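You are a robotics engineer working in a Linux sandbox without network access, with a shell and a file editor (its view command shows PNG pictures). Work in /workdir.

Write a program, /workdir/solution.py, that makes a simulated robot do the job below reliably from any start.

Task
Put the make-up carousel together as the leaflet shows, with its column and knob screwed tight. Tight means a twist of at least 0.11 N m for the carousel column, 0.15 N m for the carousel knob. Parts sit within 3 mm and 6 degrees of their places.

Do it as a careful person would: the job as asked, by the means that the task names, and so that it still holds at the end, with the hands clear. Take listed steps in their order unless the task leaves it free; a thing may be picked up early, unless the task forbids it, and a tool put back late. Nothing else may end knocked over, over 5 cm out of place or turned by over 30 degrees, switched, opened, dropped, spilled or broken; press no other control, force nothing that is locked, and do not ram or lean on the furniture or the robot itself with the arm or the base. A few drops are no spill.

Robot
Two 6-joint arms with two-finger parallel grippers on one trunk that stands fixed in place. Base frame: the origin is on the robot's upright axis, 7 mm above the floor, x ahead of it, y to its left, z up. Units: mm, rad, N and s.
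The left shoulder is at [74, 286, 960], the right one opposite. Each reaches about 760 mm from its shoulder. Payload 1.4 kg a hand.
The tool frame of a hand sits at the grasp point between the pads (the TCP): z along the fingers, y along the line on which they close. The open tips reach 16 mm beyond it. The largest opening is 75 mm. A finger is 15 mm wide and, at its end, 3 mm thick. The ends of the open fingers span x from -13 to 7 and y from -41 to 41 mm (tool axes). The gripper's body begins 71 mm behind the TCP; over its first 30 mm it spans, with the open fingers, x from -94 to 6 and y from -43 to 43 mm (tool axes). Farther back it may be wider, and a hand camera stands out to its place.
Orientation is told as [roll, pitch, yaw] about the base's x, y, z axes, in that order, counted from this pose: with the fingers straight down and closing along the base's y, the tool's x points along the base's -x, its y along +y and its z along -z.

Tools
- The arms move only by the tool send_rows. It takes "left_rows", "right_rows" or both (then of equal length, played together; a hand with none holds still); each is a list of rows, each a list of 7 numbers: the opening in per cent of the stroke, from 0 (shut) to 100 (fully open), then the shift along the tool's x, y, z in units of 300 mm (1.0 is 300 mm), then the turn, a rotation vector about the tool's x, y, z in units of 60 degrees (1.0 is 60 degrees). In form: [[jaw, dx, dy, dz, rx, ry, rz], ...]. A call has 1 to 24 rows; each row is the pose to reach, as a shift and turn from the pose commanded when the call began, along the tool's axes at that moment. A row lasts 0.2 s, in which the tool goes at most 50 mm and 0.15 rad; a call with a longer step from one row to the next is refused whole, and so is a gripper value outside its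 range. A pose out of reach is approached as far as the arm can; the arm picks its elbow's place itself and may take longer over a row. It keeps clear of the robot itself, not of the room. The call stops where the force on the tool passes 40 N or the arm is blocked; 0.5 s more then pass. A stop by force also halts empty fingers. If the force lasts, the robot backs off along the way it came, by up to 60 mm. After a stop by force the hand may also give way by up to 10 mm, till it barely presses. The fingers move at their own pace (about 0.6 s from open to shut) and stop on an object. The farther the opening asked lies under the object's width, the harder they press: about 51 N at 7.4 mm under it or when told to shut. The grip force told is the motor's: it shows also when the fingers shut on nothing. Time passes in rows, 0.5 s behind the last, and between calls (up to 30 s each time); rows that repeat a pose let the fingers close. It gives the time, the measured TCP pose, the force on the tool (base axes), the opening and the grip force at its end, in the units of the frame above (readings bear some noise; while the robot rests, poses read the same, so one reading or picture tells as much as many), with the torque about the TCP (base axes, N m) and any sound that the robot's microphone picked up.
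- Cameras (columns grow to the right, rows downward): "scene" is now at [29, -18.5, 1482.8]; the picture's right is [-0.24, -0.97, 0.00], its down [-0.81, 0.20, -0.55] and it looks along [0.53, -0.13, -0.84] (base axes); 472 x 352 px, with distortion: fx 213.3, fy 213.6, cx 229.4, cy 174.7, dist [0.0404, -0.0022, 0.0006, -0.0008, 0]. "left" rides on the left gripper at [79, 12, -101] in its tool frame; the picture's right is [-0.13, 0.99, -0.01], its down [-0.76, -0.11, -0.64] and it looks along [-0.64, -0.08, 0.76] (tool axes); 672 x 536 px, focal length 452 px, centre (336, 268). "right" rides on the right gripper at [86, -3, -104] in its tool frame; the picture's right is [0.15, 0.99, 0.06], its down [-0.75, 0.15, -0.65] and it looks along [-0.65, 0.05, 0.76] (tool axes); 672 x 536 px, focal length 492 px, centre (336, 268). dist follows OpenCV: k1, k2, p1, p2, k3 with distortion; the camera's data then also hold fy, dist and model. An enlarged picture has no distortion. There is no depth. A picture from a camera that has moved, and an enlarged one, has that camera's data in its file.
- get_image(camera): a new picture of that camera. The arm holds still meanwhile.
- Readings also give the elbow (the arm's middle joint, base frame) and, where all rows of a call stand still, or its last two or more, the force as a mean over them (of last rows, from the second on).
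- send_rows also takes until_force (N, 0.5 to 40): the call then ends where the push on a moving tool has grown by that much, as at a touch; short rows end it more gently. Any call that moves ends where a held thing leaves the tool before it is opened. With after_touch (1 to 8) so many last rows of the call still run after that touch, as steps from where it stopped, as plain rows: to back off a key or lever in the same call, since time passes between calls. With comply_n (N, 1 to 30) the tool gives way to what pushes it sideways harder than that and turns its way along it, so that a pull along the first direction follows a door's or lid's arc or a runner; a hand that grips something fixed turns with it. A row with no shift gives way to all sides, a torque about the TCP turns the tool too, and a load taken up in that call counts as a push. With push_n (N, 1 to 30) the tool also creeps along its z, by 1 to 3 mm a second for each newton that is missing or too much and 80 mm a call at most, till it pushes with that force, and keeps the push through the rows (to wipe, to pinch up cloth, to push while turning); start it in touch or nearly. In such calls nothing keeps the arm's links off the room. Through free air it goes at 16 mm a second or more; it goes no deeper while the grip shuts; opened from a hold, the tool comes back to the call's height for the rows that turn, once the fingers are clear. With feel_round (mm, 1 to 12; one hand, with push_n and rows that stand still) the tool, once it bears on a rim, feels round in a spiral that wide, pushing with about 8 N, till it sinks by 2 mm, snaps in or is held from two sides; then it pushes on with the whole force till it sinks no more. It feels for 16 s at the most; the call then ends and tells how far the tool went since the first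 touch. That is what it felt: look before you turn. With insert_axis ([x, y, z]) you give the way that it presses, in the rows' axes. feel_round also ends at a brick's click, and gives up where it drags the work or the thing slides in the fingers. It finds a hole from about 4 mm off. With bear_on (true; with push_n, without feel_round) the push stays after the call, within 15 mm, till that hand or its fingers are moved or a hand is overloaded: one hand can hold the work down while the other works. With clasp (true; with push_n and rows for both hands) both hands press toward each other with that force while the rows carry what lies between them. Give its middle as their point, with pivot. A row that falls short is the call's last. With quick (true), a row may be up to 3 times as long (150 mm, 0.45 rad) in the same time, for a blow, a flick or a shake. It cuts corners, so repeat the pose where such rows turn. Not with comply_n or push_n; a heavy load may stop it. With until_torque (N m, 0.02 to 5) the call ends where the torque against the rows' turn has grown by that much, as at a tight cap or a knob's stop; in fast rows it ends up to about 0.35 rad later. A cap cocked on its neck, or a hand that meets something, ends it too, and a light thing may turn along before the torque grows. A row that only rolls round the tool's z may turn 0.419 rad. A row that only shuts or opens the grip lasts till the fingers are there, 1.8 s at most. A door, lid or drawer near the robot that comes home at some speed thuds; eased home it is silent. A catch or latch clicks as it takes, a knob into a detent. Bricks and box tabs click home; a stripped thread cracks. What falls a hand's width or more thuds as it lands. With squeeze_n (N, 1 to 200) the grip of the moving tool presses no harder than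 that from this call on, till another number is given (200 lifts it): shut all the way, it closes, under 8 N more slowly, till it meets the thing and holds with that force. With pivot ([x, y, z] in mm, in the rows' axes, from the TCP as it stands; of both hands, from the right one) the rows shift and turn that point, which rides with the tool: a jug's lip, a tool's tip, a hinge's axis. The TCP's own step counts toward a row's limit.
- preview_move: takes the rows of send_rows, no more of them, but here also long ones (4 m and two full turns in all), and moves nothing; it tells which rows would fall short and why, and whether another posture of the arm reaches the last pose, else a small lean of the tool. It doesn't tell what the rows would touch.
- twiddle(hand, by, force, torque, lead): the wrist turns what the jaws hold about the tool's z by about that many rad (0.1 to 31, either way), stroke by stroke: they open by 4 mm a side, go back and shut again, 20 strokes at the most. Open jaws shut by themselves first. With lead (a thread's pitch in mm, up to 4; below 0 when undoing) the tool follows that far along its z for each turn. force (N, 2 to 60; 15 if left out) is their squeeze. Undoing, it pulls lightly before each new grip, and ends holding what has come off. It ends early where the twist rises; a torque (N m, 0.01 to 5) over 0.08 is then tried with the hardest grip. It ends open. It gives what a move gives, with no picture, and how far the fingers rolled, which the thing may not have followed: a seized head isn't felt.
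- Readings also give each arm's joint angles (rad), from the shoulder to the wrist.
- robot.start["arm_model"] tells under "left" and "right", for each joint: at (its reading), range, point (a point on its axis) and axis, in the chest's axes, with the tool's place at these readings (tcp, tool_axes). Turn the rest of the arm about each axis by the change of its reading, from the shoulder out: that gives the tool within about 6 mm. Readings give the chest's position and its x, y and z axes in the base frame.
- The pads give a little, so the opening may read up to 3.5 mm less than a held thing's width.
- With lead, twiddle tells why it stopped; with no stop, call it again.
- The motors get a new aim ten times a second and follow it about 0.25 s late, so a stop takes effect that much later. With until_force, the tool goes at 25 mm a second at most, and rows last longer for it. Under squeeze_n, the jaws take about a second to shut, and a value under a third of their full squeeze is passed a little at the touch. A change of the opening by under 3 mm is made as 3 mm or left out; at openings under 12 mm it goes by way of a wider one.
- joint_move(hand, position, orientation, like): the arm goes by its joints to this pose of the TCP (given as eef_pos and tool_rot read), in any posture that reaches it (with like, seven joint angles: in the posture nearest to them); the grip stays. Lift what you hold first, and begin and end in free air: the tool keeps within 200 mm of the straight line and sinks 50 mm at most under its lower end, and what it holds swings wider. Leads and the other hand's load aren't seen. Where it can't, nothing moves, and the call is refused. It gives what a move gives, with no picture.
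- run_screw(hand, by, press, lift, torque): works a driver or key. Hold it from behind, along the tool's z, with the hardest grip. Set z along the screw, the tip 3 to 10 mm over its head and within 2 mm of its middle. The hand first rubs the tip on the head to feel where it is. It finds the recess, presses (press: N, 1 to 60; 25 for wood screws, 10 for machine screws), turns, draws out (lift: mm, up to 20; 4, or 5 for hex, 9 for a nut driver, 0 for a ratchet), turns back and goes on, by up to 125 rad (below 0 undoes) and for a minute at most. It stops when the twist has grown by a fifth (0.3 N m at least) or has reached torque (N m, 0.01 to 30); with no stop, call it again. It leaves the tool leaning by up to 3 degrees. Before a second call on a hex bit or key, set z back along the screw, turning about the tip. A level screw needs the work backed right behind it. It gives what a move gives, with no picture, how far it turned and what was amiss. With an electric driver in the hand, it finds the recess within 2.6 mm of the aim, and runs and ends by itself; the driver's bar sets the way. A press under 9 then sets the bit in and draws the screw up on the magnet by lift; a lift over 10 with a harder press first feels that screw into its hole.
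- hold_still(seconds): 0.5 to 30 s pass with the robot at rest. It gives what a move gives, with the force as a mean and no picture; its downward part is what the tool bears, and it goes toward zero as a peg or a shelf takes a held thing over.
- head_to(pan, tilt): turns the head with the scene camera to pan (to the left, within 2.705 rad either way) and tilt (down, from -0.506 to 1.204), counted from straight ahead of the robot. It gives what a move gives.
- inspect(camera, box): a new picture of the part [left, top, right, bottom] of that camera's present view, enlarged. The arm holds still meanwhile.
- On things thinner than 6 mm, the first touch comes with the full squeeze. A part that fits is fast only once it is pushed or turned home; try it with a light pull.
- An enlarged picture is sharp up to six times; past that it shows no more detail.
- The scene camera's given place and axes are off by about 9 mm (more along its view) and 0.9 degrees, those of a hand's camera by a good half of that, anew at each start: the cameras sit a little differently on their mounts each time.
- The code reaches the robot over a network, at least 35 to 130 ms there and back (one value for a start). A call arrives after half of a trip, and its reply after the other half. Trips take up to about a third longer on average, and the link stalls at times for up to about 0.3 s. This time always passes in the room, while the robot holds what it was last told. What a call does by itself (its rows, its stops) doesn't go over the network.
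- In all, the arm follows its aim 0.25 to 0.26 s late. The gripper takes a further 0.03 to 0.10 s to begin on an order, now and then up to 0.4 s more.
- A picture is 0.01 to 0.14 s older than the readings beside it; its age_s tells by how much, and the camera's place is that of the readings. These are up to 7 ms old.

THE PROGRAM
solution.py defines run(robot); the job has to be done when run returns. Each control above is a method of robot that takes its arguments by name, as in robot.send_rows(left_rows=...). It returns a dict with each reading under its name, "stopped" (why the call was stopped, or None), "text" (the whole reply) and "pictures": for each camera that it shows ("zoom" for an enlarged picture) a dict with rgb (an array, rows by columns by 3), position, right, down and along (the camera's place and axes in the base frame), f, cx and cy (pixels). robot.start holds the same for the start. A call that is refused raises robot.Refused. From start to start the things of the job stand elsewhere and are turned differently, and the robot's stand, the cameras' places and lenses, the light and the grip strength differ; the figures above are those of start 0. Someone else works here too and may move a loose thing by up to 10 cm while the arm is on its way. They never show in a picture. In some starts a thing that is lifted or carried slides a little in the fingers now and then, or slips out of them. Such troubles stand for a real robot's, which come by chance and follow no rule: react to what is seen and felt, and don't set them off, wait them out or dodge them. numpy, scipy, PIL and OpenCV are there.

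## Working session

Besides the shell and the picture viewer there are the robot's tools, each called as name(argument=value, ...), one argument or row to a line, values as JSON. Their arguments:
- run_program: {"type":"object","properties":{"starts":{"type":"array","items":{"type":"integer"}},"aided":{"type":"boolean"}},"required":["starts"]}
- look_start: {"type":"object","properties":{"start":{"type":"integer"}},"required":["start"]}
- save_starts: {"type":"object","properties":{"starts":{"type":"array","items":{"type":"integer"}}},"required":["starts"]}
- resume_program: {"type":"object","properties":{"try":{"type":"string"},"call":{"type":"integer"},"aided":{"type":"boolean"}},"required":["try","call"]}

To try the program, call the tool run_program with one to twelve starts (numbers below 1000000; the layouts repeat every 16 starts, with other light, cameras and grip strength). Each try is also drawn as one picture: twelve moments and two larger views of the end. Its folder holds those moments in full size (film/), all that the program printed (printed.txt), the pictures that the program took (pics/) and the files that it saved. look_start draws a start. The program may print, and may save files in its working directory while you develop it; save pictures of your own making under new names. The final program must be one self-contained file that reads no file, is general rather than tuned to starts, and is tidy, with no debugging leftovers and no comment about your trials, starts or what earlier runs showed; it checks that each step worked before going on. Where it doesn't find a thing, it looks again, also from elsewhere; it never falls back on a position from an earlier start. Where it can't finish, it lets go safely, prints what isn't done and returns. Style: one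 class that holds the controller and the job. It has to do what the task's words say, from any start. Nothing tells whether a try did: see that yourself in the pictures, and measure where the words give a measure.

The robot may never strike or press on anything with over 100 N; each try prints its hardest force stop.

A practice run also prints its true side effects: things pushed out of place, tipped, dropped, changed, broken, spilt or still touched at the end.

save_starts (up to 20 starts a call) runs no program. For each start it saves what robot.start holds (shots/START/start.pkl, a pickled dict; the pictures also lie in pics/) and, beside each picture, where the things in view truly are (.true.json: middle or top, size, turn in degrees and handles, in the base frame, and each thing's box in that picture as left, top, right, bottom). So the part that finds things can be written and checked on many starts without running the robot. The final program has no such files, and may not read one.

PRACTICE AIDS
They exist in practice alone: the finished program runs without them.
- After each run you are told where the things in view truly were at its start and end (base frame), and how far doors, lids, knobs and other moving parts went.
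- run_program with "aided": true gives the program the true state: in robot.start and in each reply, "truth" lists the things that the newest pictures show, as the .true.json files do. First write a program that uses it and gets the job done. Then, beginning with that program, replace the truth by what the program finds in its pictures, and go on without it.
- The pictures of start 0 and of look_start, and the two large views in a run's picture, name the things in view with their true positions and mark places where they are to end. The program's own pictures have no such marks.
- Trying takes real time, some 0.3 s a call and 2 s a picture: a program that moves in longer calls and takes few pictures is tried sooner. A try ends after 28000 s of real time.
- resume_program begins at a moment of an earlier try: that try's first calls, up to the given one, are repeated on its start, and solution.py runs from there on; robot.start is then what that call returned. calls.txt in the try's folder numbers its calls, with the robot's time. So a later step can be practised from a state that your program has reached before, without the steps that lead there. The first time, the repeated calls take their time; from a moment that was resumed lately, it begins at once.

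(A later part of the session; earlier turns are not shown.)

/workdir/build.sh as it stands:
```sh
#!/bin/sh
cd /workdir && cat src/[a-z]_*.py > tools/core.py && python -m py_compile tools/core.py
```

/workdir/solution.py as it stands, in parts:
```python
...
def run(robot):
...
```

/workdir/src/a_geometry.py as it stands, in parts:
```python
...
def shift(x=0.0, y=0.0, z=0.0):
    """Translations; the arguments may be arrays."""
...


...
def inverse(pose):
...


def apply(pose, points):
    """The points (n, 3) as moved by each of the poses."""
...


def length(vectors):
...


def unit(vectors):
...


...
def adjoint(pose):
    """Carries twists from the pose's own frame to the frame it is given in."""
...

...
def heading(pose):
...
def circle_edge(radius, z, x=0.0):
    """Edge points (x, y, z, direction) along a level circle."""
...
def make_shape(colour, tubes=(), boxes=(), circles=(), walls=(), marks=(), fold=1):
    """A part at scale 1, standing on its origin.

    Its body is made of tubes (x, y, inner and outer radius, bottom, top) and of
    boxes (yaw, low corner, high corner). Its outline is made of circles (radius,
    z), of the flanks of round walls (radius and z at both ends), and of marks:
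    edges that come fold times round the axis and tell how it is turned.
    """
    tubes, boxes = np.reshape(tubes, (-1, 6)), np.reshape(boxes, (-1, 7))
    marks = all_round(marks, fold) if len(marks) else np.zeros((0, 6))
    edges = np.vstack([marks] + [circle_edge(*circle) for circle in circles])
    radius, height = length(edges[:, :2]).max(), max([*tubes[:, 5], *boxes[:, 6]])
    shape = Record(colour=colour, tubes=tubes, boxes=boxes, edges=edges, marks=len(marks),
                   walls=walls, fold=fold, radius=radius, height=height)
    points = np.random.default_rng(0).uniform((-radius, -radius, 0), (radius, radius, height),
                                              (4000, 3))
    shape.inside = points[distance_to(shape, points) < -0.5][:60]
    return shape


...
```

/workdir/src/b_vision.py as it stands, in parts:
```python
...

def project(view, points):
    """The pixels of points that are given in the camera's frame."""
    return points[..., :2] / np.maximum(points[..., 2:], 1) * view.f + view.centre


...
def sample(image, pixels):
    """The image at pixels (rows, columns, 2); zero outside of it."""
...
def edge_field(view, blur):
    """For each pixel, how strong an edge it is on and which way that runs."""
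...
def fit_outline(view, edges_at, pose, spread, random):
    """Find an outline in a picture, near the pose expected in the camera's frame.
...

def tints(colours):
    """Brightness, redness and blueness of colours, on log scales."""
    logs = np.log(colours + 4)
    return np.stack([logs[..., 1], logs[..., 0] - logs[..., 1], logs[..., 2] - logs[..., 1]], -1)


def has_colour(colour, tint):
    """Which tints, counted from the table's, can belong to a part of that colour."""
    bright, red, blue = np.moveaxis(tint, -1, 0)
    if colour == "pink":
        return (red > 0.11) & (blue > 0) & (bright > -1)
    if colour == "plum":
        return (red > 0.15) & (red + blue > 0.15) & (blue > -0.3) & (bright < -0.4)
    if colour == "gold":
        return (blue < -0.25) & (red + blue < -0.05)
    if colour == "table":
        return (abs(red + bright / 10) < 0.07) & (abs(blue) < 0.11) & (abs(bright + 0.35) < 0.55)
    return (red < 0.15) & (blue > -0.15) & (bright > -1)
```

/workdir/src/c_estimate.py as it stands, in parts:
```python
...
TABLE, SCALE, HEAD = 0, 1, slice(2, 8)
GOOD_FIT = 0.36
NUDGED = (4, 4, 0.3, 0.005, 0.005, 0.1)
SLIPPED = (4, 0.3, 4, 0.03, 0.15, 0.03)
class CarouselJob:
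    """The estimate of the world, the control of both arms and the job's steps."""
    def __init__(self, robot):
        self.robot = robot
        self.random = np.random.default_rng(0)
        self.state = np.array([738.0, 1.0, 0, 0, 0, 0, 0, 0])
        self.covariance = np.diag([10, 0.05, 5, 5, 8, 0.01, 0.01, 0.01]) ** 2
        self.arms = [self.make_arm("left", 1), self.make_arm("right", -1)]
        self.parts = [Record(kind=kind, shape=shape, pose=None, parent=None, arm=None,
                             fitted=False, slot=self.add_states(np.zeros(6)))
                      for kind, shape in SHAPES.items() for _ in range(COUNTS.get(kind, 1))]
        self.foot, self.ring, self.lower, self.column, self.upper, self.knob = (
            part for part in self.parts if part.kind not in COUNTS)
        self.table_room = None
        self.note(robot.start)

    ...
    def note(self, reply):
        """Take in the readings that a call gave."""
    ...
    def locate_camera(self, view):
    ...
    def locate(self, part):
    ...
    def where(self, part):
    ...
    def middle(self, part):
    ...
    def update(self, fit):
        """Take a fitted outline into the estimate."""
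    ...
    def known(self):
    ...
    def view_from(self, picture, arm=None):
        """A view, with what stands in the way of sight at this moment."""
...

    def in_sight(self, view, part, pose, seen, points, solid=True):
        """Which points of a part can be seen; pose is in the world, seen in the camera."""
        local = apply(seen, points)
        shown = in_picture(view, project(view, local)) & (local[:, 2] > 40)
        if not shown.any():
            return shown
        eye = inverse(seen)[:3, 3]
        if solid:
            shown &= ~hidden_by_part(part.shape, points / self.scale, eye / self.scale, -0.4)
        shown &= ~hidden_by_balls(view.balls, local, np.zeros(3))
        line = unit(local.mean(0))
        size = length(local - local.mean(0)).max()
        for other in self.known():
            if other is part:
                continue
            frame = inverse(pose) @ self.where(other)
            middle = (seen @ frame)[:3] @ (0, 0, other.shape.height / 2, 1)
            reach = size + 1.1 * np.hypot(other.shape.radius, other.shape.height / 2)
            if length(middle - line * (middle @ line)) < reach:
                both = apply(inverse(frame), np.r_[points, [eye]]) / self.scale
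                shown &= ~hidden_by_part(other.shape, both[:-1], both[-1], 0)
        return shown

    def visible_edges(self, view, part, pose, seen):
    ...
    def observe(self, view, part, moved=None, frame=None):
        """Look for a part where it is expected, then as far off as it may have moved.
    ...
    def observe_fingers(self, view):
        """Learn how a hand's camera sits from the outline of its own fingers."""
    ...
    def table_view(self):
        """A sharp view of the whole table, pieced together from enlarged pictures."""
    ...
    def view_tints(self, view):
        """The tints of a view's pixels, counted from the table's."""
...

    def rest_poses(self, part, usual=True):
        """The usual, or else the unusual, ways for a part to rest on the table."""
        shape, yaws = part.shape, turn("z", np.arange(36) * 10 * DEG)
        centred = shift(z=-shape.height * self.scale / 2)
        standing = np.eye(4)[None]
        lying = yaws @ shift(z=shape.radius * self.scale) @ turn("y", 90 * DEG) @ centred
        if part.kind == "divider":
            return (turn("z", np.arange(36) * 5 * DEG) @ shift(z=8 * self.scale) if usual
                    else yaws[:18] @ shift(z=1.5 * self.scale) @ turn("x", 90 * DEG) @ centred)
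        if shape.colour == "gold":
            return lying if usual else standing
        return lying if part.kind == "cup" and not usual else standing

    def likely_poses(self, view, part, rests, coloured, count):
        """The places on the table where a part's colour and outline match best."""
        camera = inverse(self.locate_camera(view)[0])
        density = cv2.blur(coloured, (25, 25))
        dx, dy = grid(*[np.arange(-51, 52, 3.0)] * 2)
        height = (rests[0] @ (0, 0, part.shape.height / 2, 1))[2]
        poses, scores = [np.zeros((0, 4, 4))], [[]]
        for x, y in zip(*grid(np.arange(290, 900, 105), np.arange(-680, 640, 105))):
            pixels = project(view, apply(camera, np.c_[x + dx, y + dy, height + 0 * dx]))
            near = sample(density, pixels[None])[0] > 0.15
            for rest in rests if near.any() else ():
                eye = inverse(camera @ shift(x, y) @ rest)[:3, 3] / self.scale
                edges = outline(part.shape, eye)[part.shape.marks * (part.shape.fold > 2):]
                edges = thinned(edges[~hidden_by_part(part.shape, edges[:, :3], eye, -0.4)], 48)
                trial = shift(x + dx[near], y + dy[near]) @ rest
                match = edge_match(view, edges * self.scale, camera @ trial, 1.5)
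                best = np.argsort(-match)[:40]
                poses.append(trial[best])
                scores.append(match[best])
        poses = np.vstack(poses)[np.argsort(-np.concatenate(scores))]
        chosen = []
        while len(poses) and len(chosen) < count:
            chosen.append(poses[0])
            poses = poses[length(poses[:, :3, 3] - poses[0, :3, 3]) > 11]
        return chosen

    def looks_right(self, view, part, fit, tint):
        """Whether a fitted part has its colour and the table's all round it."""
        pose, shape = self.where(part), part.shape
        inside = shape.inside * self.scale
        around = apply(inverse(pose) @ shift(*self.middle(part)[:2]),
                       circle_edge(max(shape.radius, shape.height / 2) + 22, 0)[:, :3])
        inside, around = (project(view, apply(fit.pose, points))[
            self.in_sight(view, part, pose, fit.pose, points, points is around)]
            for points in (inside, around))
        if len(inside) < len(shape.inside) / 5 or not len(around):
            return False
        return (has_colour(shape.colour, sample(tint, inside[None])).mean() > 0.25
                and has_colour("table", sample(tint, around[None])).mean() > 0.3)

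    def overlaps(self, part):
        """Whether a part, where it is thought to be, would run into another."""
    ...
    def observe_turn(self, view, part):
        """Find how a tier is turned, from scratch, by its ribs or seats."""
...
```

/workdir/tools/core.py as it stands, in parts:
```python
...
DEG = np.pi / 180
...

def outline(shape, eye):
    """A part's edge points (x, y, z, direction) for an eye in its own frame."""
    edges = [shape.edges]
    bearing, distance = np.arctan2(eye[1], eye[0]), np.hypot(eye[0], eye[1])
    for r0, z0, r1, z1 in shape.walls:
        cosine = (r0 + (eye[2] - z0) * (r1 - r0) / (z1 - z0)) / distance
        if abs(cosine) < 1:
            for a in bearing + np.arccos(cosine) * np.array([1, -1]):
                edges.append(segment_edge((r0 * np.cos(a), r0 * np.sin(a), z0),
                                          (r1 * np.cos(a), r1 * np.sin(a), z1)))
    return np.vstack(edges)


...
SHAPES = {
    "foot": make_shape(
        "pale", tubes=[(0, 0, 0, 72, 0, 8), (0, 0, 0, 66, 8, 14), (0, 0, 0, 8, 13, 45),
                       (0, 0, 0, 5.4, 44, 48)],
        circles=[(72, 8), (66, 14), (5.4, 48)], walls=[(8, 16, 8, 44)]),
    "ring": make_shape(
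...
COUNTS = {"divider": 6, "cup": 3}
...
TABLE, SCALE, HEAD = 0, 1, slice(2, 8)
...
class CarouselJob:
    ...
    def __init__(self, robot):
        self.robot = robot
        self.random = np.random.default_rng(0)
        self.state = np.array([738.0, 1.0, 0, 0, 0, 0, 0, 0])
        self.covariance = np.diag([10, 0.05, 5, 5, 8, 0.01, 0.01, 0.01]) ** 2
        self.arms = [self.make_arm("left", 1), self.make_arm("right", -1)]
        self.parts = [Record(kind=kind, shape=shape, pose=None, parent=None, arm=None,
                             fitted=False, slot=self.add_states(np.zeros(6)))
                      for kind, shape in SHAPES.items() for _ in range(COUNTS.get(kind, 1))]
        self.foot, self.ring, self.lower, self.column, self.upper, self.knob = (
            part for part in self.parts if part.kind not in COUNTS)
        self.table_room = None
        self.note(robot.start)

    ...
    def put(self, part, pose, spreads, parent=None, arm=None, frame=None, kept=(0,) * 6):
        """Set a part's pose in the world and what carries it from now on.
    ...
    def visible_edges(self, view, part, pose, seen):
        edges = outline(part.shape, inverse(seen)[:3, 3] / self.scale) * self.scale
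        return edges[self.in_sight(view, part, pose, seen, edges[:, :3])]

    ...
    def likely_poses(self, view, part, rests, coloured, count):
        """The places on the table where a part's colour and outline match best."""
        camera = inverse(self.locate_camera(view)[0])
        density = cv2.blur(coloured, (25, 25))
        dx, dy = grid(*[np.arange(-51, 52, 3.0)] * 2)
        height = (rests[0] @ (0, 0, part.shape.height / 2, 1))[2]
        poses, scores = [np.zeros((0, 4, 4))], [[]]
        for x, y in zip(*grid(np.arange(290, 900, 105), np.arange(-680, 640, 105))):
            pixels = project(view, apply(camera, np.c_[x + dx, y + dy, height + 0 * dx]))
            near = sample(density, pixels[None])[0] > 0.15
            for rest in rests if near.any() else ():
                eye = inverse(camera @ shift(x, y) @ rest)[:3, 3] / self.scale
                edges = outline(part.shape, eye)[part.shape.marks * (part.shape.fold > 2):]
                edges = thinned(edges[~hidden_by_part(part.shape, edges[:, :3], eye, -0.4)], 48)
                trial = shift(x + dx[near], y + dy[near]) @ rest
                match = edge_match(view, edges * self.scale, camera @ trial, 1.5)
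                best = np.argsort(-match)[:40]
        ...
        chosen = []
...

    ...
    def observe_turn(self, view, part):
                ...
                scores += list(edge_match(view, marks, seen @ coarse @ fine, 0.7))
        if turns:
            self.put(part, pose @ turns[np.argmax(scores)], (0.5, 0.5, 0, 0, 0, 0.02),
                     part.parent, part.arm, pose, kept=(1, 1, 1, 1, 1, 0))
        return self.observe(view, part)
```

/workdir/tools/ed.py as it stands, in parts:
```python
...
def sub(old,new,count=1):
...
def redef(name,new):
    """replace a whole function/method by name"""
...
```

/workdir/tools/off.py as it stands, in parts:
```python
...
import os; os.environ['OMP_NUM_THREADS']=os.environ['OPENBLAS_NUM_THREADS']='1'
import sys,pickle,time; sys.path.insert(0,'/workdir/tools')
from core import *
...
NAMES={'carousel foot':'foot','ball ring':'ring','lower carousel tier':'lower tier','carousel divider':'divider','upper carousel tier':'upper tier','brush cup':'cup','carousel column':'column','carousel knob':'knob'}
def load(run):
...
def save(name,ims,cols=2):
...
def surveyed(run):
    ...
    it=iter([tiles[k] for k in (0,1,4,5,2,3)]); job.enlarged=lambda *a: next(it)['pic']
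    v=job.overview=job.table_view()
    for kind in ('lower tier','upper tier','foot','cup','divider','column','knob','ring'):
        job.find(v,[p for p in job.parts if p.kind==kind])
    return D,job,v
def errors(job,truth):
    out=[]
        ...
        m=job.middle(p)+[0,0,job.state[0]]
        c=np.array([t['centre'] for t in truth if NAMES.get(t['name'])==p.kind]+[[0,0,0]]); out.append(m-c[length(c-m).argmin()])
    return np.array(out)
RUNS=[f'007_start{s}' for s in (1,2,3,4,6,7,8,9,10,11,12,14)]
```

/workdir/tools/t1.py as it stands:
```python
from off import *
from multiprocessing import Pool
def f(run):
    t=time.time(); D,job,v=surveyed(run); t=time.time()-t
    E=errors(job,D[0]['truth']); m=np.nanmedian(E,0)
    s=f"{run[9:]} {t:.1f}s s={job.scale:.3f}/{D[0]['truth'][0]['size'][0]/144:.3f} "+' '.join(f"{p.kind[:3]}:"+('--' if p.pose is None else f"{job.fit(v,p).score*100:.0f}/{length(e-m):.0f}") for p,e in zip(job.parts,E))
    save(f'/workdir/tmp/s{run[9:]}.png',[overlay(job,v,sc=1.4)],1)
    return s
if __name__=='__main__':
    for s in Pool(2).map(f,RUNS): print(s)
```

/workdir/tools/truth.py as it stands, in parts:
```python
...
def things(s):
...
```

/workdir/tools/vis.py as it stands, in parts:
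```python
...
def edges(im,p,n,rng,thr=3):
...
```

View /workdir/tmp/a.png

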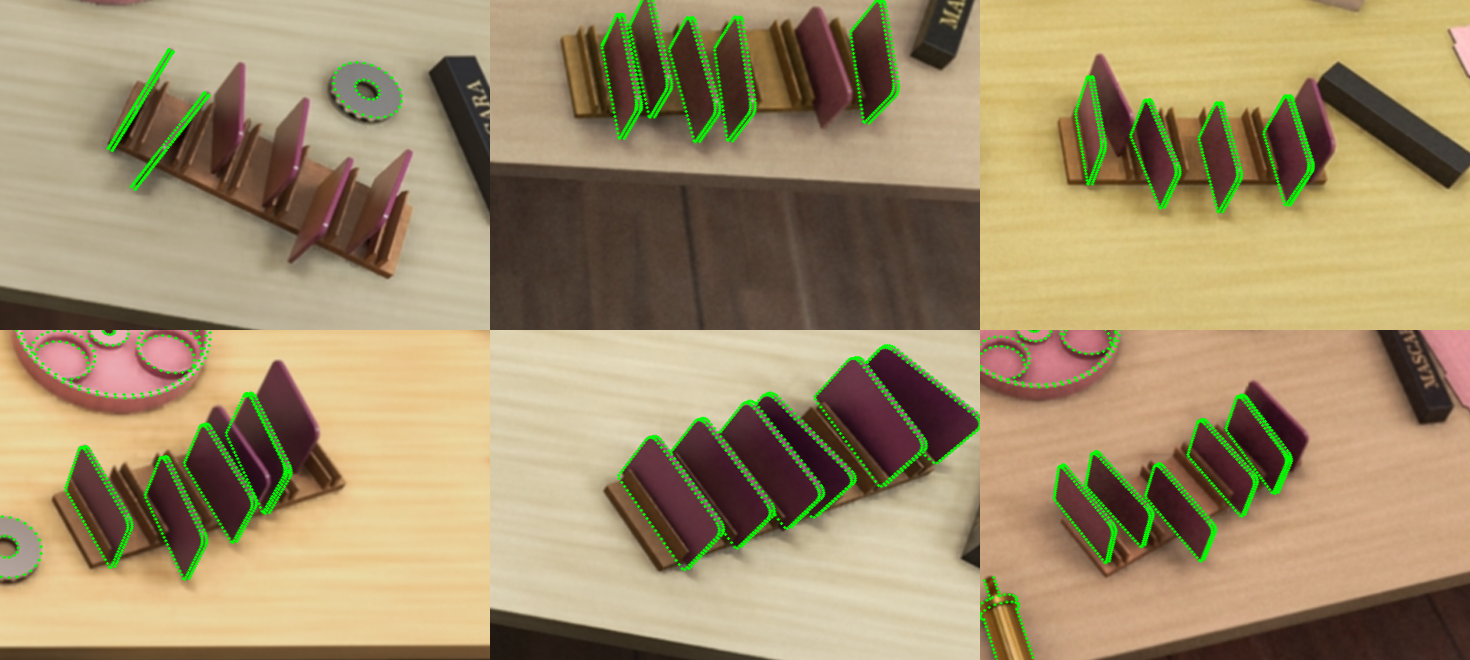

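```bash
cd /workdir && cat > /tmp/e.py <<'E'
import sys; sys.path.insert(0,'/workdir/tools')
from ed import *
redef('looks_right','''
    def unexplained(self, view):
        """A mask of the pixels that show none of the known parts."""
        camera = inverse(self.locate_camera(view)[0])
        mask = np.ones(view.image.shape[:2], np.float32)
        for part in self.known():
            for piece in part.shape.pieces:
                points = apply(camera @ self.where(part), piece * self.scale)
                if points[:, 2].min() > 20:
                    hull = cv2.convexHull(project(view, points).round().astype(np.int32))
                    cv2.fillConvexPoly(mask, hull, 0)
        return cv2.erode(mask, np.ones((5, 5)))

    def looks_right(self, view, part, fit, tint, fresh):
        """Whether a fitted part covers fresh pixels of its colour, with the table round it."""
        shape = part.shape
        around = apply(inverse(self.where(part)) @ shift(*self.middle(part)[:2]),
                       circle_edge(max(shape.radius, shape.height / 2) + 22, 0)[:, :3])
        for colour, points, share in ((shape.colour, shape.inside * self.scale, 0.25),
                                      ("table", around, 0.2)):
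            pixels = project(view, apply(fit.pose, points))[None]
            counted = sample(fresh, pixels) > 0.5
            if counted.mean() < 0.2 or has_colour(colour, sample(tint, pixels)[counted]).mean() < share:
                return False
        return True
''')
redef('find','''
    def find(self, view, kind, usual=True):
        """Search a view of the table for the lost parts of one kind."""
        lost = [part for part in self.parts if part.kind == kind and part.pose is None]
        if not lost:
            return
        tint, fresh = self.view_tints(view), self.unexplained(view)
        lean = 0.03 if kind in ("divider", "knob", "column") else 0.001

        def attempt(part, pose):
            self.put(part, pose, (3, 3, 20 * lean, lean, lean, 4 * lean))
            fit = None if self.overlaps(part) else self.fit(view, part)
            good = fit and fit.score > SURE_FIT and self.looks_right(view, part, fit, tint, fresh)
            part.pose = None
            return fit if good else None

        rest = Record(**{**vars(view), "fields": {0: edge_field(view, 0) * fresh[..., None]}})
        poses = self.likely_poses(rest, lost[0], self.rest_poses(lost[0], usual),
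                                  has_colour(SHAPES[kind].colour, tint) * fresh, 6 + 2 * len(lost))
        fits = [(attempt(lost[0], pose), pose) for pose in poses]
        fits = sorted((pair for pair in fits if pair[0]),
                      key=lambda pair: (0.3 - pair[0].score) * np.sqrt(len(pair[0].edges)))
        wanted = len(lost)
        for first, pose in fits:
            fit = lost and first.score > fits[0][0].score - 0.1 and attempt(lost[0], pose)
            if fit:
                part = lost.pop(0)
                self.put(part, pose, (200, 200, 20 * lean, lean, lean, 20 * lean))
                self.update(fit)
                if part.shape.fold > 2:
                    self.observe_turn(view, part)
                fresh = self.unexplained(view)
        if len(lost) < wanted:
            self.find(view, kind, usual)
''')
sub("GOOD_FIT = 0.36\n","GOOD_FIT, SURE_FIT = 0.36, 0.45\n")
sub(", points, solid=True):",", points):")
sub('''        if solid:
            shown &=''','''        shown &=''')
sub('''    return shape
''','''    shape.pieces = [np.vstack([circle_edge(outer, z)[:, :3] for z in heights]) + (x, y, 0)
                    for x, y, _, outer, *heights in tubes] or [edges[:, :3]]
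    return shape
''')
sub("(red > 0.15) & (red + blue > 0.15) & (blue > -0.3) & (bright < -0.4)","(red > 0.14) & (red + blue > 0.1) & (blue > -0.3) & (bright < -0.2)")
sub("(blue < -0.25) & (red + blue < -0.05)","(blue < -0.18) & (red + blue < 0)")
E
python /tmp/e.py && ./build.sh && sed -i 's/job.find(v,\[p for p in job.parts if p.kind==kind\])/job.find(v,kind)/; s/^def errors(job,truth):/def errors(job,truth,off=0):/; s/length(c-m).argmin/length(c-m+off).argmin/' tools/off.py && sed -i "s/m=np.nanmedian(E,0)/m=np.nanmedian(E,0); E=errors(job,D[0]['truth'],m)/" tools/t1.py && python tools/t1.py
```

```text
1 4.7s s=1.067/1.069 foo:78/4 rin:62/0 low:-- div:76/3 div:70/8 div:69/10 div:81/9 div:-- div:-- col:79/3 upp:71/7 kno:58/9 cup:71/3 cup:69/7 cup:66/5
2 4.3s s=0.977/0.958 foo:74/3 rin:60/11 low:64/4 div:75/7 div:-- div:-- div:-- div:-- div:-- col:65/4 upp:76/7 kno:-- cup:71/6 cup:69/1 cup:66/5
3 3.3s s=0.991/0.972 foo:71/0 rin:58/6 low:58/10 div:72/6 div:70/7 div:70/6 div:65/8 div:65/11 div:63/9 col:61/6 upp:68/9 kno:65/5 cup:71/5 cup:70/10 cup:69/12
4 4.1s s=0.966/0.972 foo:68/1 rin:69/3 low:63/5 div:75/4 div:75/4 div:68/5 div:66/4 div:64/4 div:46/627 col:68/4 upp:71/5 kno:55/1 cup:80/7 cup:79/3 cup:78/8
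6 3.4s s=1.062/1.083 foo:65/2 rin:56/6 low:64/8 div:74/3 div:72/6 div:70/4 div:69/4 div:65/2 div:65/5 col:71/1 upp:73/5 kno:64/6 cup:79/7 cup:77/8 cup:76/10
7 4.1s s=1.035/1.042 foo:74/3 rin:67/2 low:64/6 div:70/4 div:66/4 div:64/3 div:67/10 div:62/4 div:-- col:68/3 upp:74/3 kno:-- cup:76/8 cup:74/8 cup:74/6
8 4.7s s=1.023/1.021 foo:72/1 rin:59/2 low:63/2 div:73/2 div:67/2 div:65/2 div:65/2 div:64/555 div:-- col:72/1 upp:74/1 kno:63/1 cup:77/2 cup:74/2 cup:67/0
9 3.2s s=1.024/1.028 foo:69/1 rin:77/2 low:60/4 div:71/3 div:69/3 div:66/2 div:66/4 div:66/3 div:70/3 col:68/0 upp:69/3 kno:66/1 cup:72/3 cup:71/4 cup:70/2
10 5.6s s=0.971/0.965 foo:70/1 rin:86/0 low:63/0 div:67/3 div:69/2 div:68/3 div:60/3 div:-- div:-- col:69/2 upp:72/3 kno:69/1 cup:75/0 cup:73/1 cup:70/1
11 4.6s s=1.054/1.042 foo:71/2 rin:64/2 low:62/6 div:68/4 div:75/3 div:77/4 div:62/3 div:62/3 div:-- col:68/5 upp:71/3 kno:64/2 cup:69/8 cup:60/4 cup:59/4
12 4.8s s=1.000/0.986 foo:74/1 rin:60/2 low:60/3 div:74/4 div:69/3 div:68/3 div:64/5 div:61/3 div:-- col:64/4 upp:72/3 kno:-- cup:75/4 cup:75/5 cup:69/5
14 4.0s s=0.929/0.938 foo:65/1 rin:63/0 low:57/3 div:64/1 div:65/1 div:63/2 div:60/2 div:57/2 div:-- col:54/2 upp:66/1 kno:62/3 cup:70/4 cup:70/2 cup:69/4
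```

```bash
cd /workdir && cat > /tmp/a.py <<'E'
import sys; sys.path.insert(0,'tools')
from off import *
ims=[]
for s in (1,2,7,12):
    D,robot=load(f'007_start{s}'); job=CarouselJob(robot)
    tiles=[x for x in D if x['tag']==('zoom','tile')]; job.note(tiles[0]['read'])
    it=iter([tiles[k] for k in (0,1,4,5,2,3)]); job.enlarged=lambda *a: next(it)['pic']
    v=job.table_view(); t=job.view_tints(v)
    m=np.zeros(v.image.shape,np.uint8)
    m[has_colour('table',t)]=(90,90,90); m[has_colour('plum',t)]=(255,0,255); m[has_colour('gold',t)]=(255,255,0)
    ims+=[cv2.resize(a[60:560,300:],None,fx=.72,fy=.72,interpolation=cv2.INTER_AREA) for a in (v.image.astype(np.uint8),m)]
save('tmp/a.png',ims)
E
python /tmp/a.py
```

```text
(no output)
```

View /workdir/tmp/a.png

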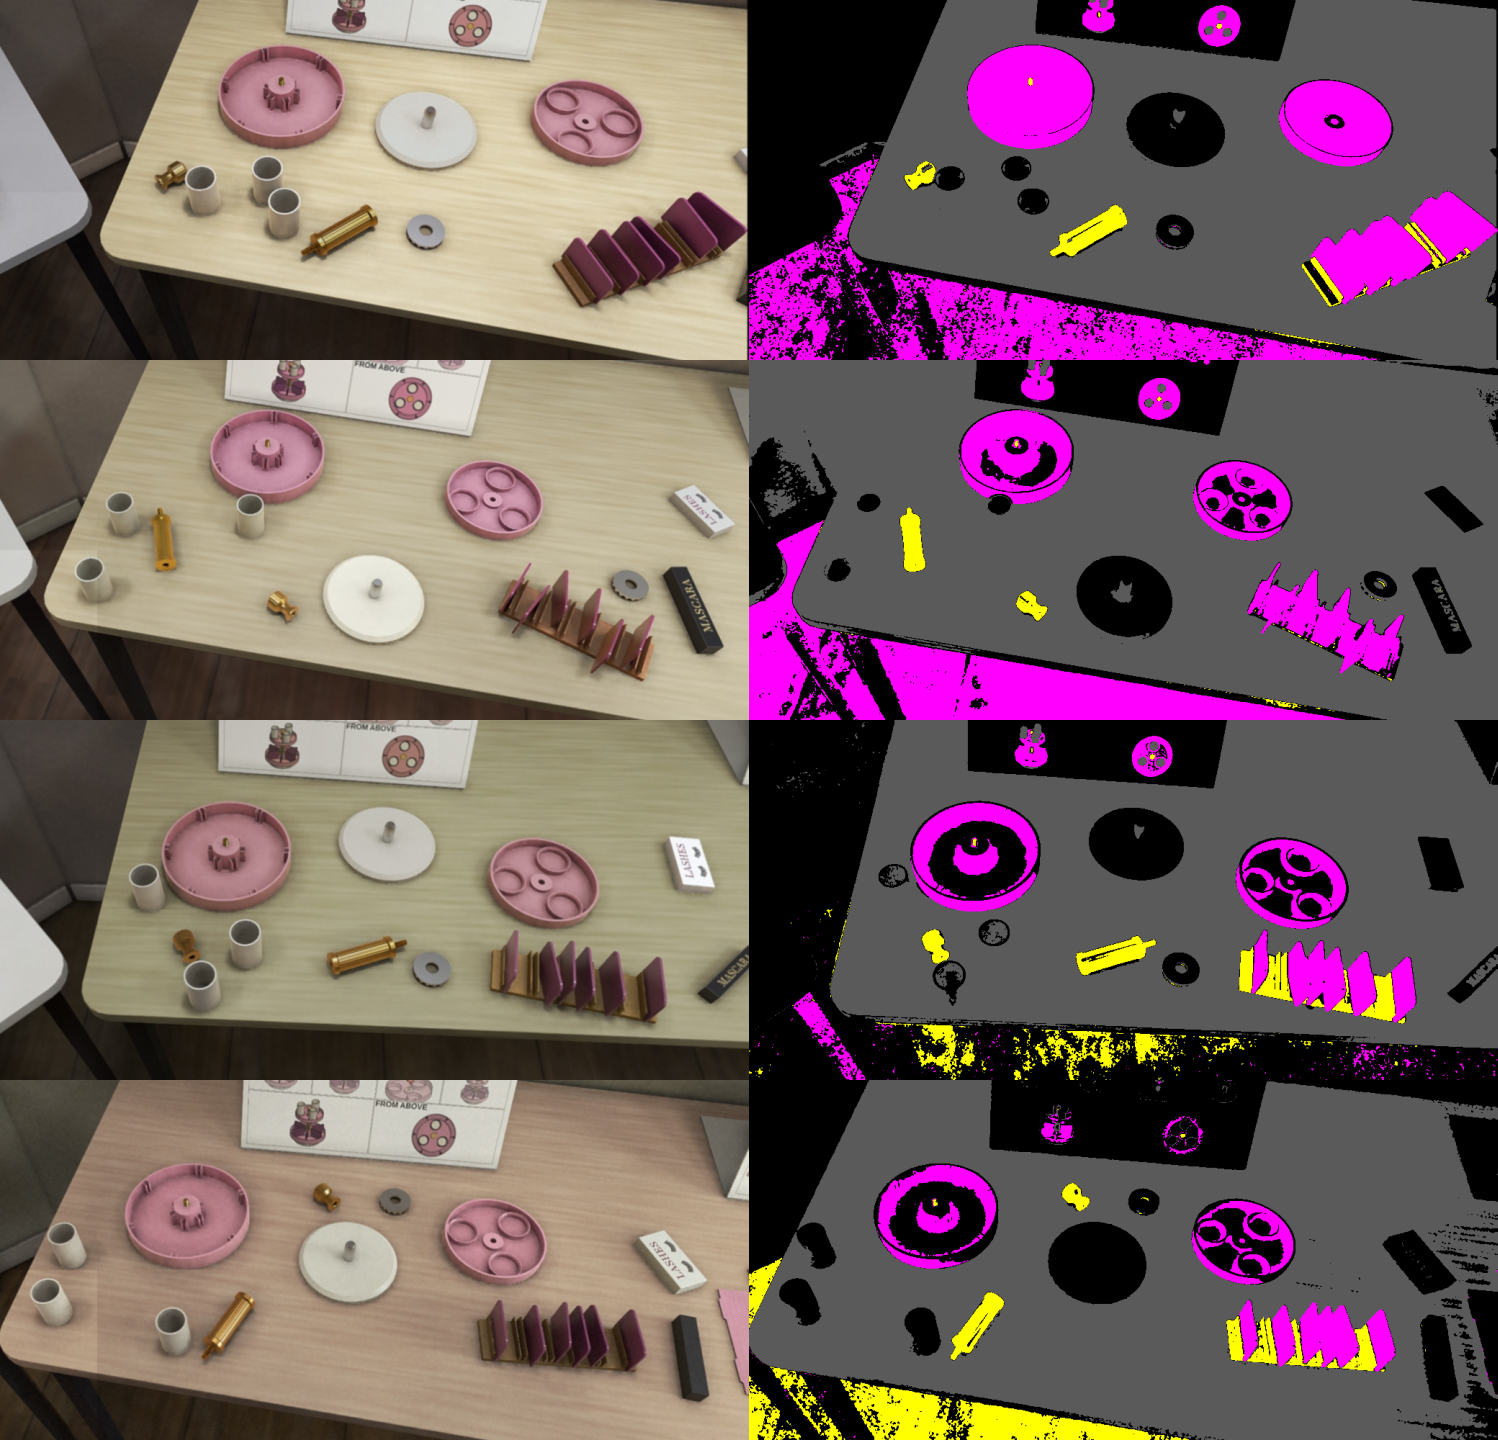

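```bash
cd /workdir && cat > /tmp/e.py <<'E'
import sys; sys.path.insert(0,'/workdir/tools')
from ed import *
redef('edge_field','''
def edge_directions(image):
    """For each pixel, how strong an edge it is on and which way that runs."""
    dx, dy = (cv2.Sobel(image, -1, *order, scale=1 / 8) for order in ((1, 0), (0, 1)))
    xx, yy, xy = (cv2.transform(a * b, np.ones((1, 3))) for a, b in ((dx, dx), (dy, dy), (dx, dy)))
    energy = xx + yy + 1e-3
    cosine, sine = (yy - xx) / energy, -2 * xy / energy
    strength = energy / (energy + 12 + cv2.GaussianBlur(energy, (0, 0), 2) / 2)
    return cv2.merge([strength * wave
                      for wave in (cosine, sine, 2 * cosine ** 2 - 1, 2 * sine * cosine)])


def edge_field(view, blur):
    if not view.fields:
        view.fields[0] = edge_directions(view.image)
    if blur not in view.fields:
        view.fields[blur] = cv2.GaussianBlur(view.fields[0], (0, 0), blur)
    return view.fields[blur]
''')
sub('''        rest = Record(**{**vars(view), "fields": {0: edge_field(view, 0) * fresh[..., None]}})
        poses = self.likely_poses(rest, lost[0], self.rest_poses(lost[0], usual),
                                  has_colour(SHAPES[kind].colour, tint) * fresh, 6 + 2 * len(lost))
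''','''        poses = self.likely_poses(view, lost[0], self.rest_poses(lost[0], usual), tint, fresh)
''')
sub('''rests, coloured, count):''','''rests, tint, fresh):''')
sub('''        density = cv2.blur(coloured, (25, 25))
''','''        coloured = has_colour(part.shape.colour, tint).astype(np.float32)
        density = cv2.blur(coloured * fresh, (25, 25))
        border = edge_directions(cv2.merge([cv2.GaussianBlur(30 * coloured, (0, 0), 1)] * 3))
        view = Record(**{**vars(view),
                         "fields": {0: (edge_field(view, 0) + border) * fresh[..., None]}})
''')
sub('''        height = (rests[0] @ (0, 0, part.shape.height / 2, 1))[2]''','''        height = (rests[0] @ (0, 0, part.shape.height * 0.8, 1))[2]''')
sub('''            near = sample(density, pixels[None])[0] > 0.15
''','''            near = sample(density, pixels[None])[0] > 0.1
            near &= on_map(self.table_room, np.c_[x + dx, y + dy]) > 0
''')
sub("len(chosen) < count:","len(chosen) < 8 + COUNTS.get(part.kind, 0):")
sub("(5, 5)))","(3, 3)))")
sub('''    def rest_poses(''','''    def map_table(self, view):
        """Map how far each spot lies from the table's rim and from foreign things."""
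        pixels = project(view, apply(inverse(self.locate_camera(view)[0]), MAP_POINTS))
        tint = self.view_tints(view)
        bare = sample(has_colour("table", tint).astype(np.float32), pixels) > 0.5
        lit = bare & (sample(tint, pixels)[..., 0] > -0.5)
        _, labels, sizes, _ = cv2.connectedComponentsWithStats(
            cv2.erode(lit.astype(np.uint8), np.ones((5, 5))))
        largest = labels == 1 + sizes[1:, cv2.CC_STAT_AREA].argmax()
        table = cv2.fillConvexPoly(np.zeros(bare.shape, np.uint8),
                                   cv2.convexHull(cv2.findNonZero(largest.astype(np.uint8))), 1)
        self.table_room = MAP_CELL * cv2.distanceTransform(table, cv2.DIST_L2, 5)
        foreign = table & ~bare & (sample(self.unexplained(view), pixels) > 0.5)
        foreign = cv2.morphologyEx(foreign, cv2.MORPH_OPEN, np.ones((3, 3)))
        self.free_room = MAP_CELL * cv2.distanceTransform(1 - foreign, cv2.DIST_L2, 5)

    def rest_poses(''')
sub("        self.table_room = None\n","        self.overview = self.table_room = self.free_room = None\n")
sub('''def tints(colours''','''MAP_CELL, MAP_CORNER = 3, np.array([150, -800])
MAP_POINTS = np.dstack([*(np.indices((280, 500)) * MAP_CELL + MAP_CORNER[:, None, None]),
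                        np.zeros((280, 500))])


def on_map(values, points):
    """A table map's values under points in the world."""
    cells = ((points[..., :2] - MAP_CORNER) / MAP_CELL).round().astype(int)
    cells = cells.clip(0, np.array(values.shape) - 1)
    return values[cells[..., 0], cells[..., 1]]


def tints(colours''')
E
python /tmp/e.py && ./build.sh && sed -i 's/v=job.overview=job.table_view()/v=job.overview=job.table_view(); job.map_table(v)/' tools/off.py && python tools/t1.py
```

```text
1 4.6s s=1.067/1.069 foo:78/4 rin:62/0 low:-- div:70/7 div:75/3 div:70/9 div:70/7 div:82/9 div:-- col:79/3 upp:71/7 kno:58/9 cup:71/3 cup:69/7 cup:66/5
2 3.8s s=0.978/0.958 foo:74/1 rin:61/8 low:64/7 div:73/6 div:74/6 div:71/7 div:66/5 div:66/5 div:66/8 col:66/9 upp:76/5 kno:63/5 cup:71/10 cup:69/5 cup:66/9
3 3.3s s=0.992/0.972 foo:72/1 rin:57/6 low:58/10 div:70/7 div:71/6 div:72/5 div:65/8 div:65/10 div:63/9 col:61/6 upp:68/10 kno:65/4 cup:71/4 cup:70/9 cup:69/11
4 4.4s s=0.967/0.972 foo:68/2 rin:69/3 low:63/7 div:75/4 div:74/3 div:67/5 div:69/5 div:65/3 div:-- col:67/3 upp:71/6 kno:55/1 cup:80/8 cup:80/4 cup:78/10
6 3.7s s=1.063/1.083 foo:65/2 rin:56/5 low:64/7 div:73/3 div:72/6 div:70/4 div:69/4 div:65/2 div:-- col:71/1 upp:73/5 kno:64/5 cup:79/6 cup:77/7 cup:76/9
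7 3.2s s=1.036/1.042 foo:74/4 rin:67/1 low:-- div:70/4 div:66/3 div:64/3 div:66/9 div:65/4 div:70/4 col:68/2 upp:74/4 kno:66/7 cup:76/7 cup:74/8 cup:74/6
8 3.8s s=1.024/1.021 foo:72/1 rin:59/2 low:63/3 div:74/2 div:60/1 div:67/2 div:64/2 div:65/2 div:-- col:72/1 upp:74/2 kno:63/2 cup:77/3 cup:74/3 cup:67/1
9 3.4s s=1.021/1.028 foo:68/2 rin:77/3 low:60/5 div:71/3 div:66/4 div:66/3 div:66/5 div:66/4 div:71/4 col:68/0 upp:69/4 kno:66/1 cup:71/4 cup:71/5 cup:70/3
10 4.2s s=0.971/0.965 foo:70/1 rin:86/1 low:64/1 div:70/2 div:68/3 div:67/2 div:61/2 div:-- div:-- col:69/2 upp:72/3 kno:69/1 cup:75/1 cup:74/2 cup:70/2
11 4.5s s=1.054/1.042 foo:71/2 rin:64/2 low:62/7 div:68/4 div:63/3 div:62/3 div:63/3 div:60/3 div:-- col:69/5 upp:71/3 kno:64/2 cup:69/8 cup:60/4 cup:59/4
12 3.9s s=1.001/0.986 foo:74/1 rin:62/2 low:60/4 div:74/4 div:75/4 div:69/3 div:68/3 div:77/4 div:61/3 col:64/4 upp:72/3 kno:61/2 cup:76/4 cup:75/6 cup:69/6
14 3.8s s=0.929/0.938 foo:66/1 rin:63/0 low:57/3 div:64/1 div:64/1 div:63/3 div:60/2 div:58/2 div:-- col:62/3 upp:66/1 kno:62/3 cup:70/3 cup:70/2 cup:69/4
```

```bash
cd /workdir && cat > /tmp/a.py <<'E'
import sys; sys.path.insert(0,'tools')
from off import *
class J(CarouselJob):
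    def fit(s,v,p):
        f=super().fit(v,p)
        if p.kind==KIND: log.append(f"  {s.middle(p)[:2].round()} {heading(p.pose)/DEG:.0f} {f and round(f.score,2)}")
        return f
    def looks_right(s,v,p,*a):
        r=super().looks_right(v,p,*a)
        if p.kind==KIND: log[-1]+=f' {r}'
        return r
    def likely_poses(s,v,p,*a):
        r=super().likely_poses(v,p,*a)
        if p.kind==KIND: log.clear(); log.append(str([(*q[:2,3].astype(int).tolist(),int(heading(q)/DEG)) for q in r]))
        return r
import off; off.CarouselJob=J
for s,KIND in ((1,'lower tier'),(10,'divider'),(14,'divider')):
    log=[]; D,job,v=surveyed(f'007_start{s}')
    print(s,np.nanmedian(errors(job,D[0]['truth']),0),[(*t['centre'][:2],t['yaw']%180) for t in D[0]['truth'] if NAMES.get(t['name'])==KIND]); print([job.middle(p)[:2].round() for p in job.known() if p.kind==KIND]); print(';'.join(log))
E
python /tmp/a.py
```

```text
1 [-6.57 13.92  7.9 ] [(736.0, -22.0, 135.0)]
[]
[(668, -500, 0), (674, -488, 0), (707, -23, 0), (749, -29, 0), (749, -17, 0), (731, -14, 0), (668, -512, 0), (656, -497, 0)];  [ 668. -500.] 0 0.24;  [ 674. -488.] 0 0.27;  [707. -23.] 0 0.33;  [749. -29.] 0 0.33;  [749. -17.] 0 0.35;  [731. -14.] 0 0.43;  [ 668. -512.] 0 0.21;  [ 656. -497.] 0 0.23
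10 [12.49 -5.03 -1.55] [(536.0, -226.0, 0.0), (560.0, -244.0, 13.0), (516.0, -270.0, 9.0), (512.0, -317.0, 1.0), (520.0, -370.0, 1.0), (537.0, -390.0, 0.0)]
[array([ 533., -377.]), array([ 526., -324.]), array([ 550., -233.]), array([ 528., -277.])]
[(551, -398, 0), (575, -251, 14), (359, 382, 5), (848, 19, 145), (851, -8, 40), (347, 391, 35), (335, 388, 45), (851, 4, 85), (839, 28, 160), (347, 379, 14), (359, 406, 29), (776, 208, 90), (557, -254, 14), (827, 4, 90)];  [ 551. -398.] 0 0.68 True;  [ 575. -251.] 15 0.61 False;  [359. 382.] 5 0.28;  [848.  19.] 145 0.35;  [851.  -8.] 40 0.33;  [347. 391.] 35 0.18;  [335. 388.] 45 0.25;  [851.   4.] 85 0.33;  [839.  28.] 160 0.38;  [347. 379.] 15 0.19;  [359. 406.] 30 0.12;  [776. 208.] 90 0.36;  [ 557. -254.] 15 0.63 False;  [827.   4.] 90 0.33;  [ 551. -398.] 0 0.69 False
14 [ -0.52 -17.71   3.1 ] [(486.0, -101.0, 32.0), (498.0, -127.0, 35.0), (487.0, -170.0, 31.0), (527.0, -206.0, 31.0), (548.0, -235.0, 25.0), (564.0, -249.0, 32.0)]
[array([ 497., -143.]), array([ 485., -118.]), array([ 525., -222.]), array([ 546., -251.]), array([ 486., -186.])]
[(563, -266, 29), (644, -383, 10), (815, 214, 160), (269, 454, 20), (626, -386, 14), (824, 190, 55), (602, -392, 10), (656, -380, 14), (821, 178, 35), (614, -389, 10), (857, 385, 75), (719, 382, 90), (290, 460, 14), (767, -629, 110)];  [ 563. -266.] 30 0.63 False;  [ 644. -383.] 10 0.42;  [815. 214.] 160 0.36;  [269. 454.] 20 0.22;  [ 626. -386.] 15 0.43;  [824. 190.] 55 0.28;  [ 602. -392.] 10 0.39;  [ 656. -380.] 15 0.41;  [821. 178.] 35 0.38;  [ 614. -389.] 10 0.43;  [857. 385.] 75 0.3;  [719. 382.] 90 0.3;  [290. 460.] 15 0.22;  [ 767. -629.] 110 0.28
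```

```bash
cd /workdir && cat > /tmp/e.py <<'E'
import sys; sys.path.insert(0,'/workdir/tools')
from ed import *
sub('''def outline(shape, eye):
    """A part's edge points (x, y, z, direction) for an eye in its own frame."""
    edges = [shape.edges]''','''def outline(shape, eye, marked):
    """A part's edge points (x, y, z, direction) for an eye in its own frame."""
    edges = [shape.edges if marked else shape.edges[shape.marks:]]''')
sub("outline(part.shape, eye)[part.shape.marks * (part.shape.fold > 2):]","outline(part.shape, eye, part.shape.fold <= 2)")
sub("        edges = outline(part.shape, inverse(seen)[:3, 3] / self.scale) * self.scale","        edges = outline(part.shape, inverse(seen)[:3, 3] / self.scale, part.marked) * self.scale")
sub("fitted=False, slot","fitted=False, marked=True, slot")
sub('''        def attempt(part, pose):
''','''        def attempt(part, pose):
            part.marked = part.shape.fold <= 2
''')
sub('''        if turns:
''','''        if turns:
            part.marked = True
''')
E
python /tmp/e.py && ./build.sh && sed -i 's/^            if counted.mean() < 0.2 or/            if part.kind=="divider": print(self.middle(part).round(),colour,len(points),counted.mean().round(2),has_colour(colour, sample(tint, pixels)[counted]).mean().round(2),np.median(sample(tint, pixels)[counted],0))\n&/' tools/core.py && python - <<'E' 2>&1 | tail -8
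import sys; sys.path.insert(0,'tools')
from off import *
surveyed('007_start10')
E
```

```text
[ 551. -398.   32.] table 56 0.77 0.86 [-0.06  0.01 -0.03]
[ 527. -218.   32.] plum 60 0.0 nan [nan nan nan]
[ 572. -251.   32.] plum 60 0.0 nan [nan nan nan]
[ 527. -278.   32.] plum 60 1.0 1.0 [-1.59  0.6   0.54]
[ 527. -278.   32.] table 56 0.71 0.52 [-0.15  0.02 -0.  ]
[ 572. -251.   32.] plum 60 0.0 nan [nan nan nan]
[ 584. -251.   32.] plum 60 0.0 nan [nan nan nan]
[ 557. -257.   32.] plum 60 0.0 nan [nan nan nan]
```

```bash
cd /workdir && cat > /tmp/e.py <<'E'
import sys; sys.path.insert(0,'/workdir/tools')
from ed import *
redef('fit','''
    def fit(self, view, part, sighted=False):
        """Fit a part's outline near where it is expected; None if it isn't in sight.

        A part that was just sighted in this view keeps to its place in it.
        """
        camera, camera_slopes = self.locate_camera(view)
        pose, slopes = self.locate(part)
        seen = inverse(camera) @ pose
        slopes = np.r_[adjoint(inverse(pose)) @ (slopes - camera_slopes),
                       np.eye(1, len(self.state), SCALE) / self.scale]
        blur = 0.1 * np.r_[1, 1, 1, np.full(4, 1 / part.shape.radius)]
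        spread = self.spread(slopes, blur)
        if sighted:
            across = np.c_[np.cross(unit(inverse(seen)[:3, 3]), np.eye(3)), np.zeros((3, 4))]
            spread = np.linalg.inv(np.linalg.inv(spread) + across.T @ across / 3 ** 2)
        fit = fit_outline(view, lambda at: self.visible_edges(view, part, pose, at),
                          seen, spread, self.random)
        if fit:
            fit.slopes, fit.blur = slopes, blur
        return fit
''')
sub("None if self.overlaps(part) else self.fit(view, part)","None if self.overlaps(part) else self.fit(view, part, sighted=True)")
E
python /tmp/e.py && ./build.sh && python tools/t1.py
cat > tools/t2.py <<'E'
from off import *
from multiprocessing import Pool
def f(run,dump=True):
    D,job,v=surveyed(run); out=[]; t=time.time(); views=[]
    for r in D:
        if r['tag'][0] not in('left','right'): continue
        arm=job.arms[r['tag'][0]=='right']; job.note(r['read']); v=job.view_from(r['pic'],arm)
        s=''
        if r['tag'][1].startswith('jaw'):
            s='F' if job.observe_fingers(v) else 'f'
            if r['tag'][1]!='jaw 100': out.append(s); continue
        C=inverse(job.locate_camera(v)[0])
        ps=sorted(job.known(),key=lambda p:-len(job.visible_edges(v,p,job.where(p),C@job.where(p)))*(p.kind!='divider'))
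        seen=[]
        for p in ps:
            o=job.observe(v,p)
            if o is not None: s+=p.kind[0].upper() if o else p.kind[0]
            if o: seen.append(job.parts.index(p) if 0 else [id(q) for q in job.parts].index(id(p)))
        out.append(s or '-')
        views.append(dict(i=[id(x) for x in D].index(id(r)),cam=job.locate_camera(v)[0],seen=seen,poses=[job.where(p) for p in job.parts],scale=job.scale))
    E=errors(job,D[0]['truth']); m=np.nanmedian(E,0)
    pickle.dump((views,job.state,job.covariance,[p.pose for p in job.parts]),open(f'/workdir/tmp/{run}.ekf','wb'))
    return f"{run[9:]} {time.time()-t:.0f}s s={job.scale:.3f}/{D[0]['truth'][0]['size'][0]/144:.3f} {m} {length(E-m).max():.1f} "+' '.join(out)
if __name__=='__main__':
    for s in Pool(2).map(f,[r for r in RUNS if len(sys.argv)<2 or r[9:] in sys.argv]): print(s)
E
python tools/t2.py 1 3 4 8
```

```text
1 3.2s s=1.067/1.069 foo:78/3 rin:62/0 low:66/6 div:75/2 div:70/6 div:67/9 div:81/8 div:69/7 div:60/5 col:79/3 upp:72/6 kno:58/8 cup:71/3 cup:69/6 cup:66/4
2 2.8s s=0.978/0.958 foo:74/1 rin:60/9 low:64/7 div:72/6 div:74/7 div:71/7 div:66/8 div:66/4 div:66/5 col:65/9 upp:76/6 kno:63/4 cup:71/10 cup:68/5 cup:67/9
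3 2.9s s=0.992/0.972 foo:72/1 rin:57/6 low:58/9 div:72/5 div:70/7 div:69/5 div:64/7 div:64/10 div:63/9 col:62/6 upp:68/10 kno:65/4 cup:71/4 cup:70/9 cup:69/10
4 3.0s s=0.967/0.972 foo:68/4 rin:70/4 low:63/8 div:75/2 div:75/3 div:68/5 div:66/4 div:64/2 div:68/4 col:68/2 upp:71/6 kno:55/3 cup:79/9 cup:79/5 cup:78/11
6 2.7s s=1.062/1.083 foo:65/3 rin:56/6 low:64/8 div:73/2 div:71/4 div:70/2 div:69/3 div:66/4 div:65/1 col:71/1 upp:73/5 kno:64/5 cup:79/7 cup:77/8 cup:76/10
7 2.6s s=1.035/1.042 foo:74/3 rin:65/2 low:64/5 div:70/4 div:67/4 div:64/3 div:67/10 div:66/4 div:71/5 col:68/1 upp:74/4 kno:66/6 cup:76/6 cup:74/6 cup:74/5
8 3.2s s=1.024/1.021 foo:72/1 rin:59/2 low:63/3 div:74/2 div:67/2 div:64/2 div:64/2 div:60/1 div:70/1 col:72/1 upp:74/1 kno:62/1 cup:77/3 cup:74/3 cup:67/1
9 2.7s s=1.023/1.028 foo:69/2 rin:77/3 low:60/5 div:71/3 div:69/3 div:66/3 div:66/3 div:66/5 div:71/4 col:67/1 upp:69/4 kno:67/1 cup:72/4 cup:71/4 cup:70/3
10 4.0s s=0.971/0.965 foo:70/0 rin:86/1 low:64/1 div:69/2 div:68/2 div:68/2 div:62/2 div:69/3 div:56/2 col:69/1 upp:72/2 kno:69/1 cup:75/1 cup:74/3 cup:70/2
11 3.5s s=1.053/1.042 foo:71/2 rin:64/2 low:62/7 div:68/3 div:62/2 div:59/3 div:62/2 div:53/3 div:-- col:68/5 upp:71/3 kno:64/2 cup:69/8 cup:59/4 cup:59/4
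12 3.1s s=1.001/0.986 foo:74/1 rin:61/2 low:61/4 div:74/4 div:69/3 div:75/4 div:78/4 div:68/3 div:61/3 col:64/4 upp:72/3 kno:61/2 cup:76/4 cup:75/6 cup:69/6
14 2.9s s=0.930/0.938 foo:65/1 rin:63/1 low:57/3 div:65/1 div:64/1 div:63/2 div:61/1 div:58/1 div:47/2 col:62/2 upp:66/1 kno:62/3 cup:70/3 cup:70/2 cup:69/3
1 4s s=1.077/1.069 [-14.84   2.89   5.44] 5.0 F F FCCKC LFC LC LKC ULF UFLCCRCD LC LFU LUFCC LFU LCCFCR LFCCK LCCUCFCR LCCCR L LFCC ULF LFUC LFCCC LC LFCKUCc UFCCDD LUFCCC F F FCFCCR LC LCF U U UFD UF UFC UF U UFLR U LUF LCCKC LCCCK UD LC ULFR LFCCR UF UD UDD LFCR
3 5s s=0.970/0.972 [-11.89  -6.21   4.02] 8.5 F F FLCFKC UFCCK UFCCRDDDD UFCRDDDDDD UFCCRdDDDD LCCK LCCcK UFCLCR LCC U LCCC UFCKCR UFCCRKD UFClK LCCC FCULCRD UFCRDDD UFKCRDDD FCKRDDDDD FCKRDDDDD FCKRDDDDD FCKRDDDDD UC F F FUFRD LFCKCcC ULFCCKRDDD UFCRDDDDD LFCCKC LUFCCKR UCR U FCRDDDDD LCCK LCCC LUFCCRDD UFR UFCLRCDD UR FUCRDD FCR UC LUFCCKRDDD U LFCCCCUKRDD FCULRDD U
4 4s s=0.972/0.972 [-1.8  16.51  2.36] 29.8 F F FLFCCKR U LCFR LCF L LCR LFCCC LFCC UFCK L LUFCCK LCC FL LFKCR LC UFCKR UFCKRD U LFC UFCLKRD LFCR LFC UFLCR F F FCUFKDDDDDD UF LC LFURC UFKC U ULFR LFUKCR FLKCR U LCC UFCK LFCCCR U LCC LFUKR U FUC UFC LFCUCKRC U LFC LUFKCRC
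8 5s s=1.039/1.021 [ 9.53 12.51 -0.9 ] 13.1 F F FLFCCRKD UFKCD FKUC FUK FUKC FKUC FUKC ULFCCK uFCCKLDDDDDD UFCKC C UFCKCDDDD CF LCCFKR LCKC UFCKCDDDDDD LFCUKRD LCK UFCKCDDDDDD CF C FC UCFLCKRDD F F FCFluKdDD ULFCCCKR UKC lUFCCCCKR LFCCKCCR UFCCK LFCCUKCR ULCFKD FLCCCKR UFCLKC ULFKCCD LFCCUKRC UFLCCKDD UKD LFCCCKR LFCCCCKRD LUFCKCR ULFKCD LFUCCKR UKC ULCFK LFUCKC LCR
```

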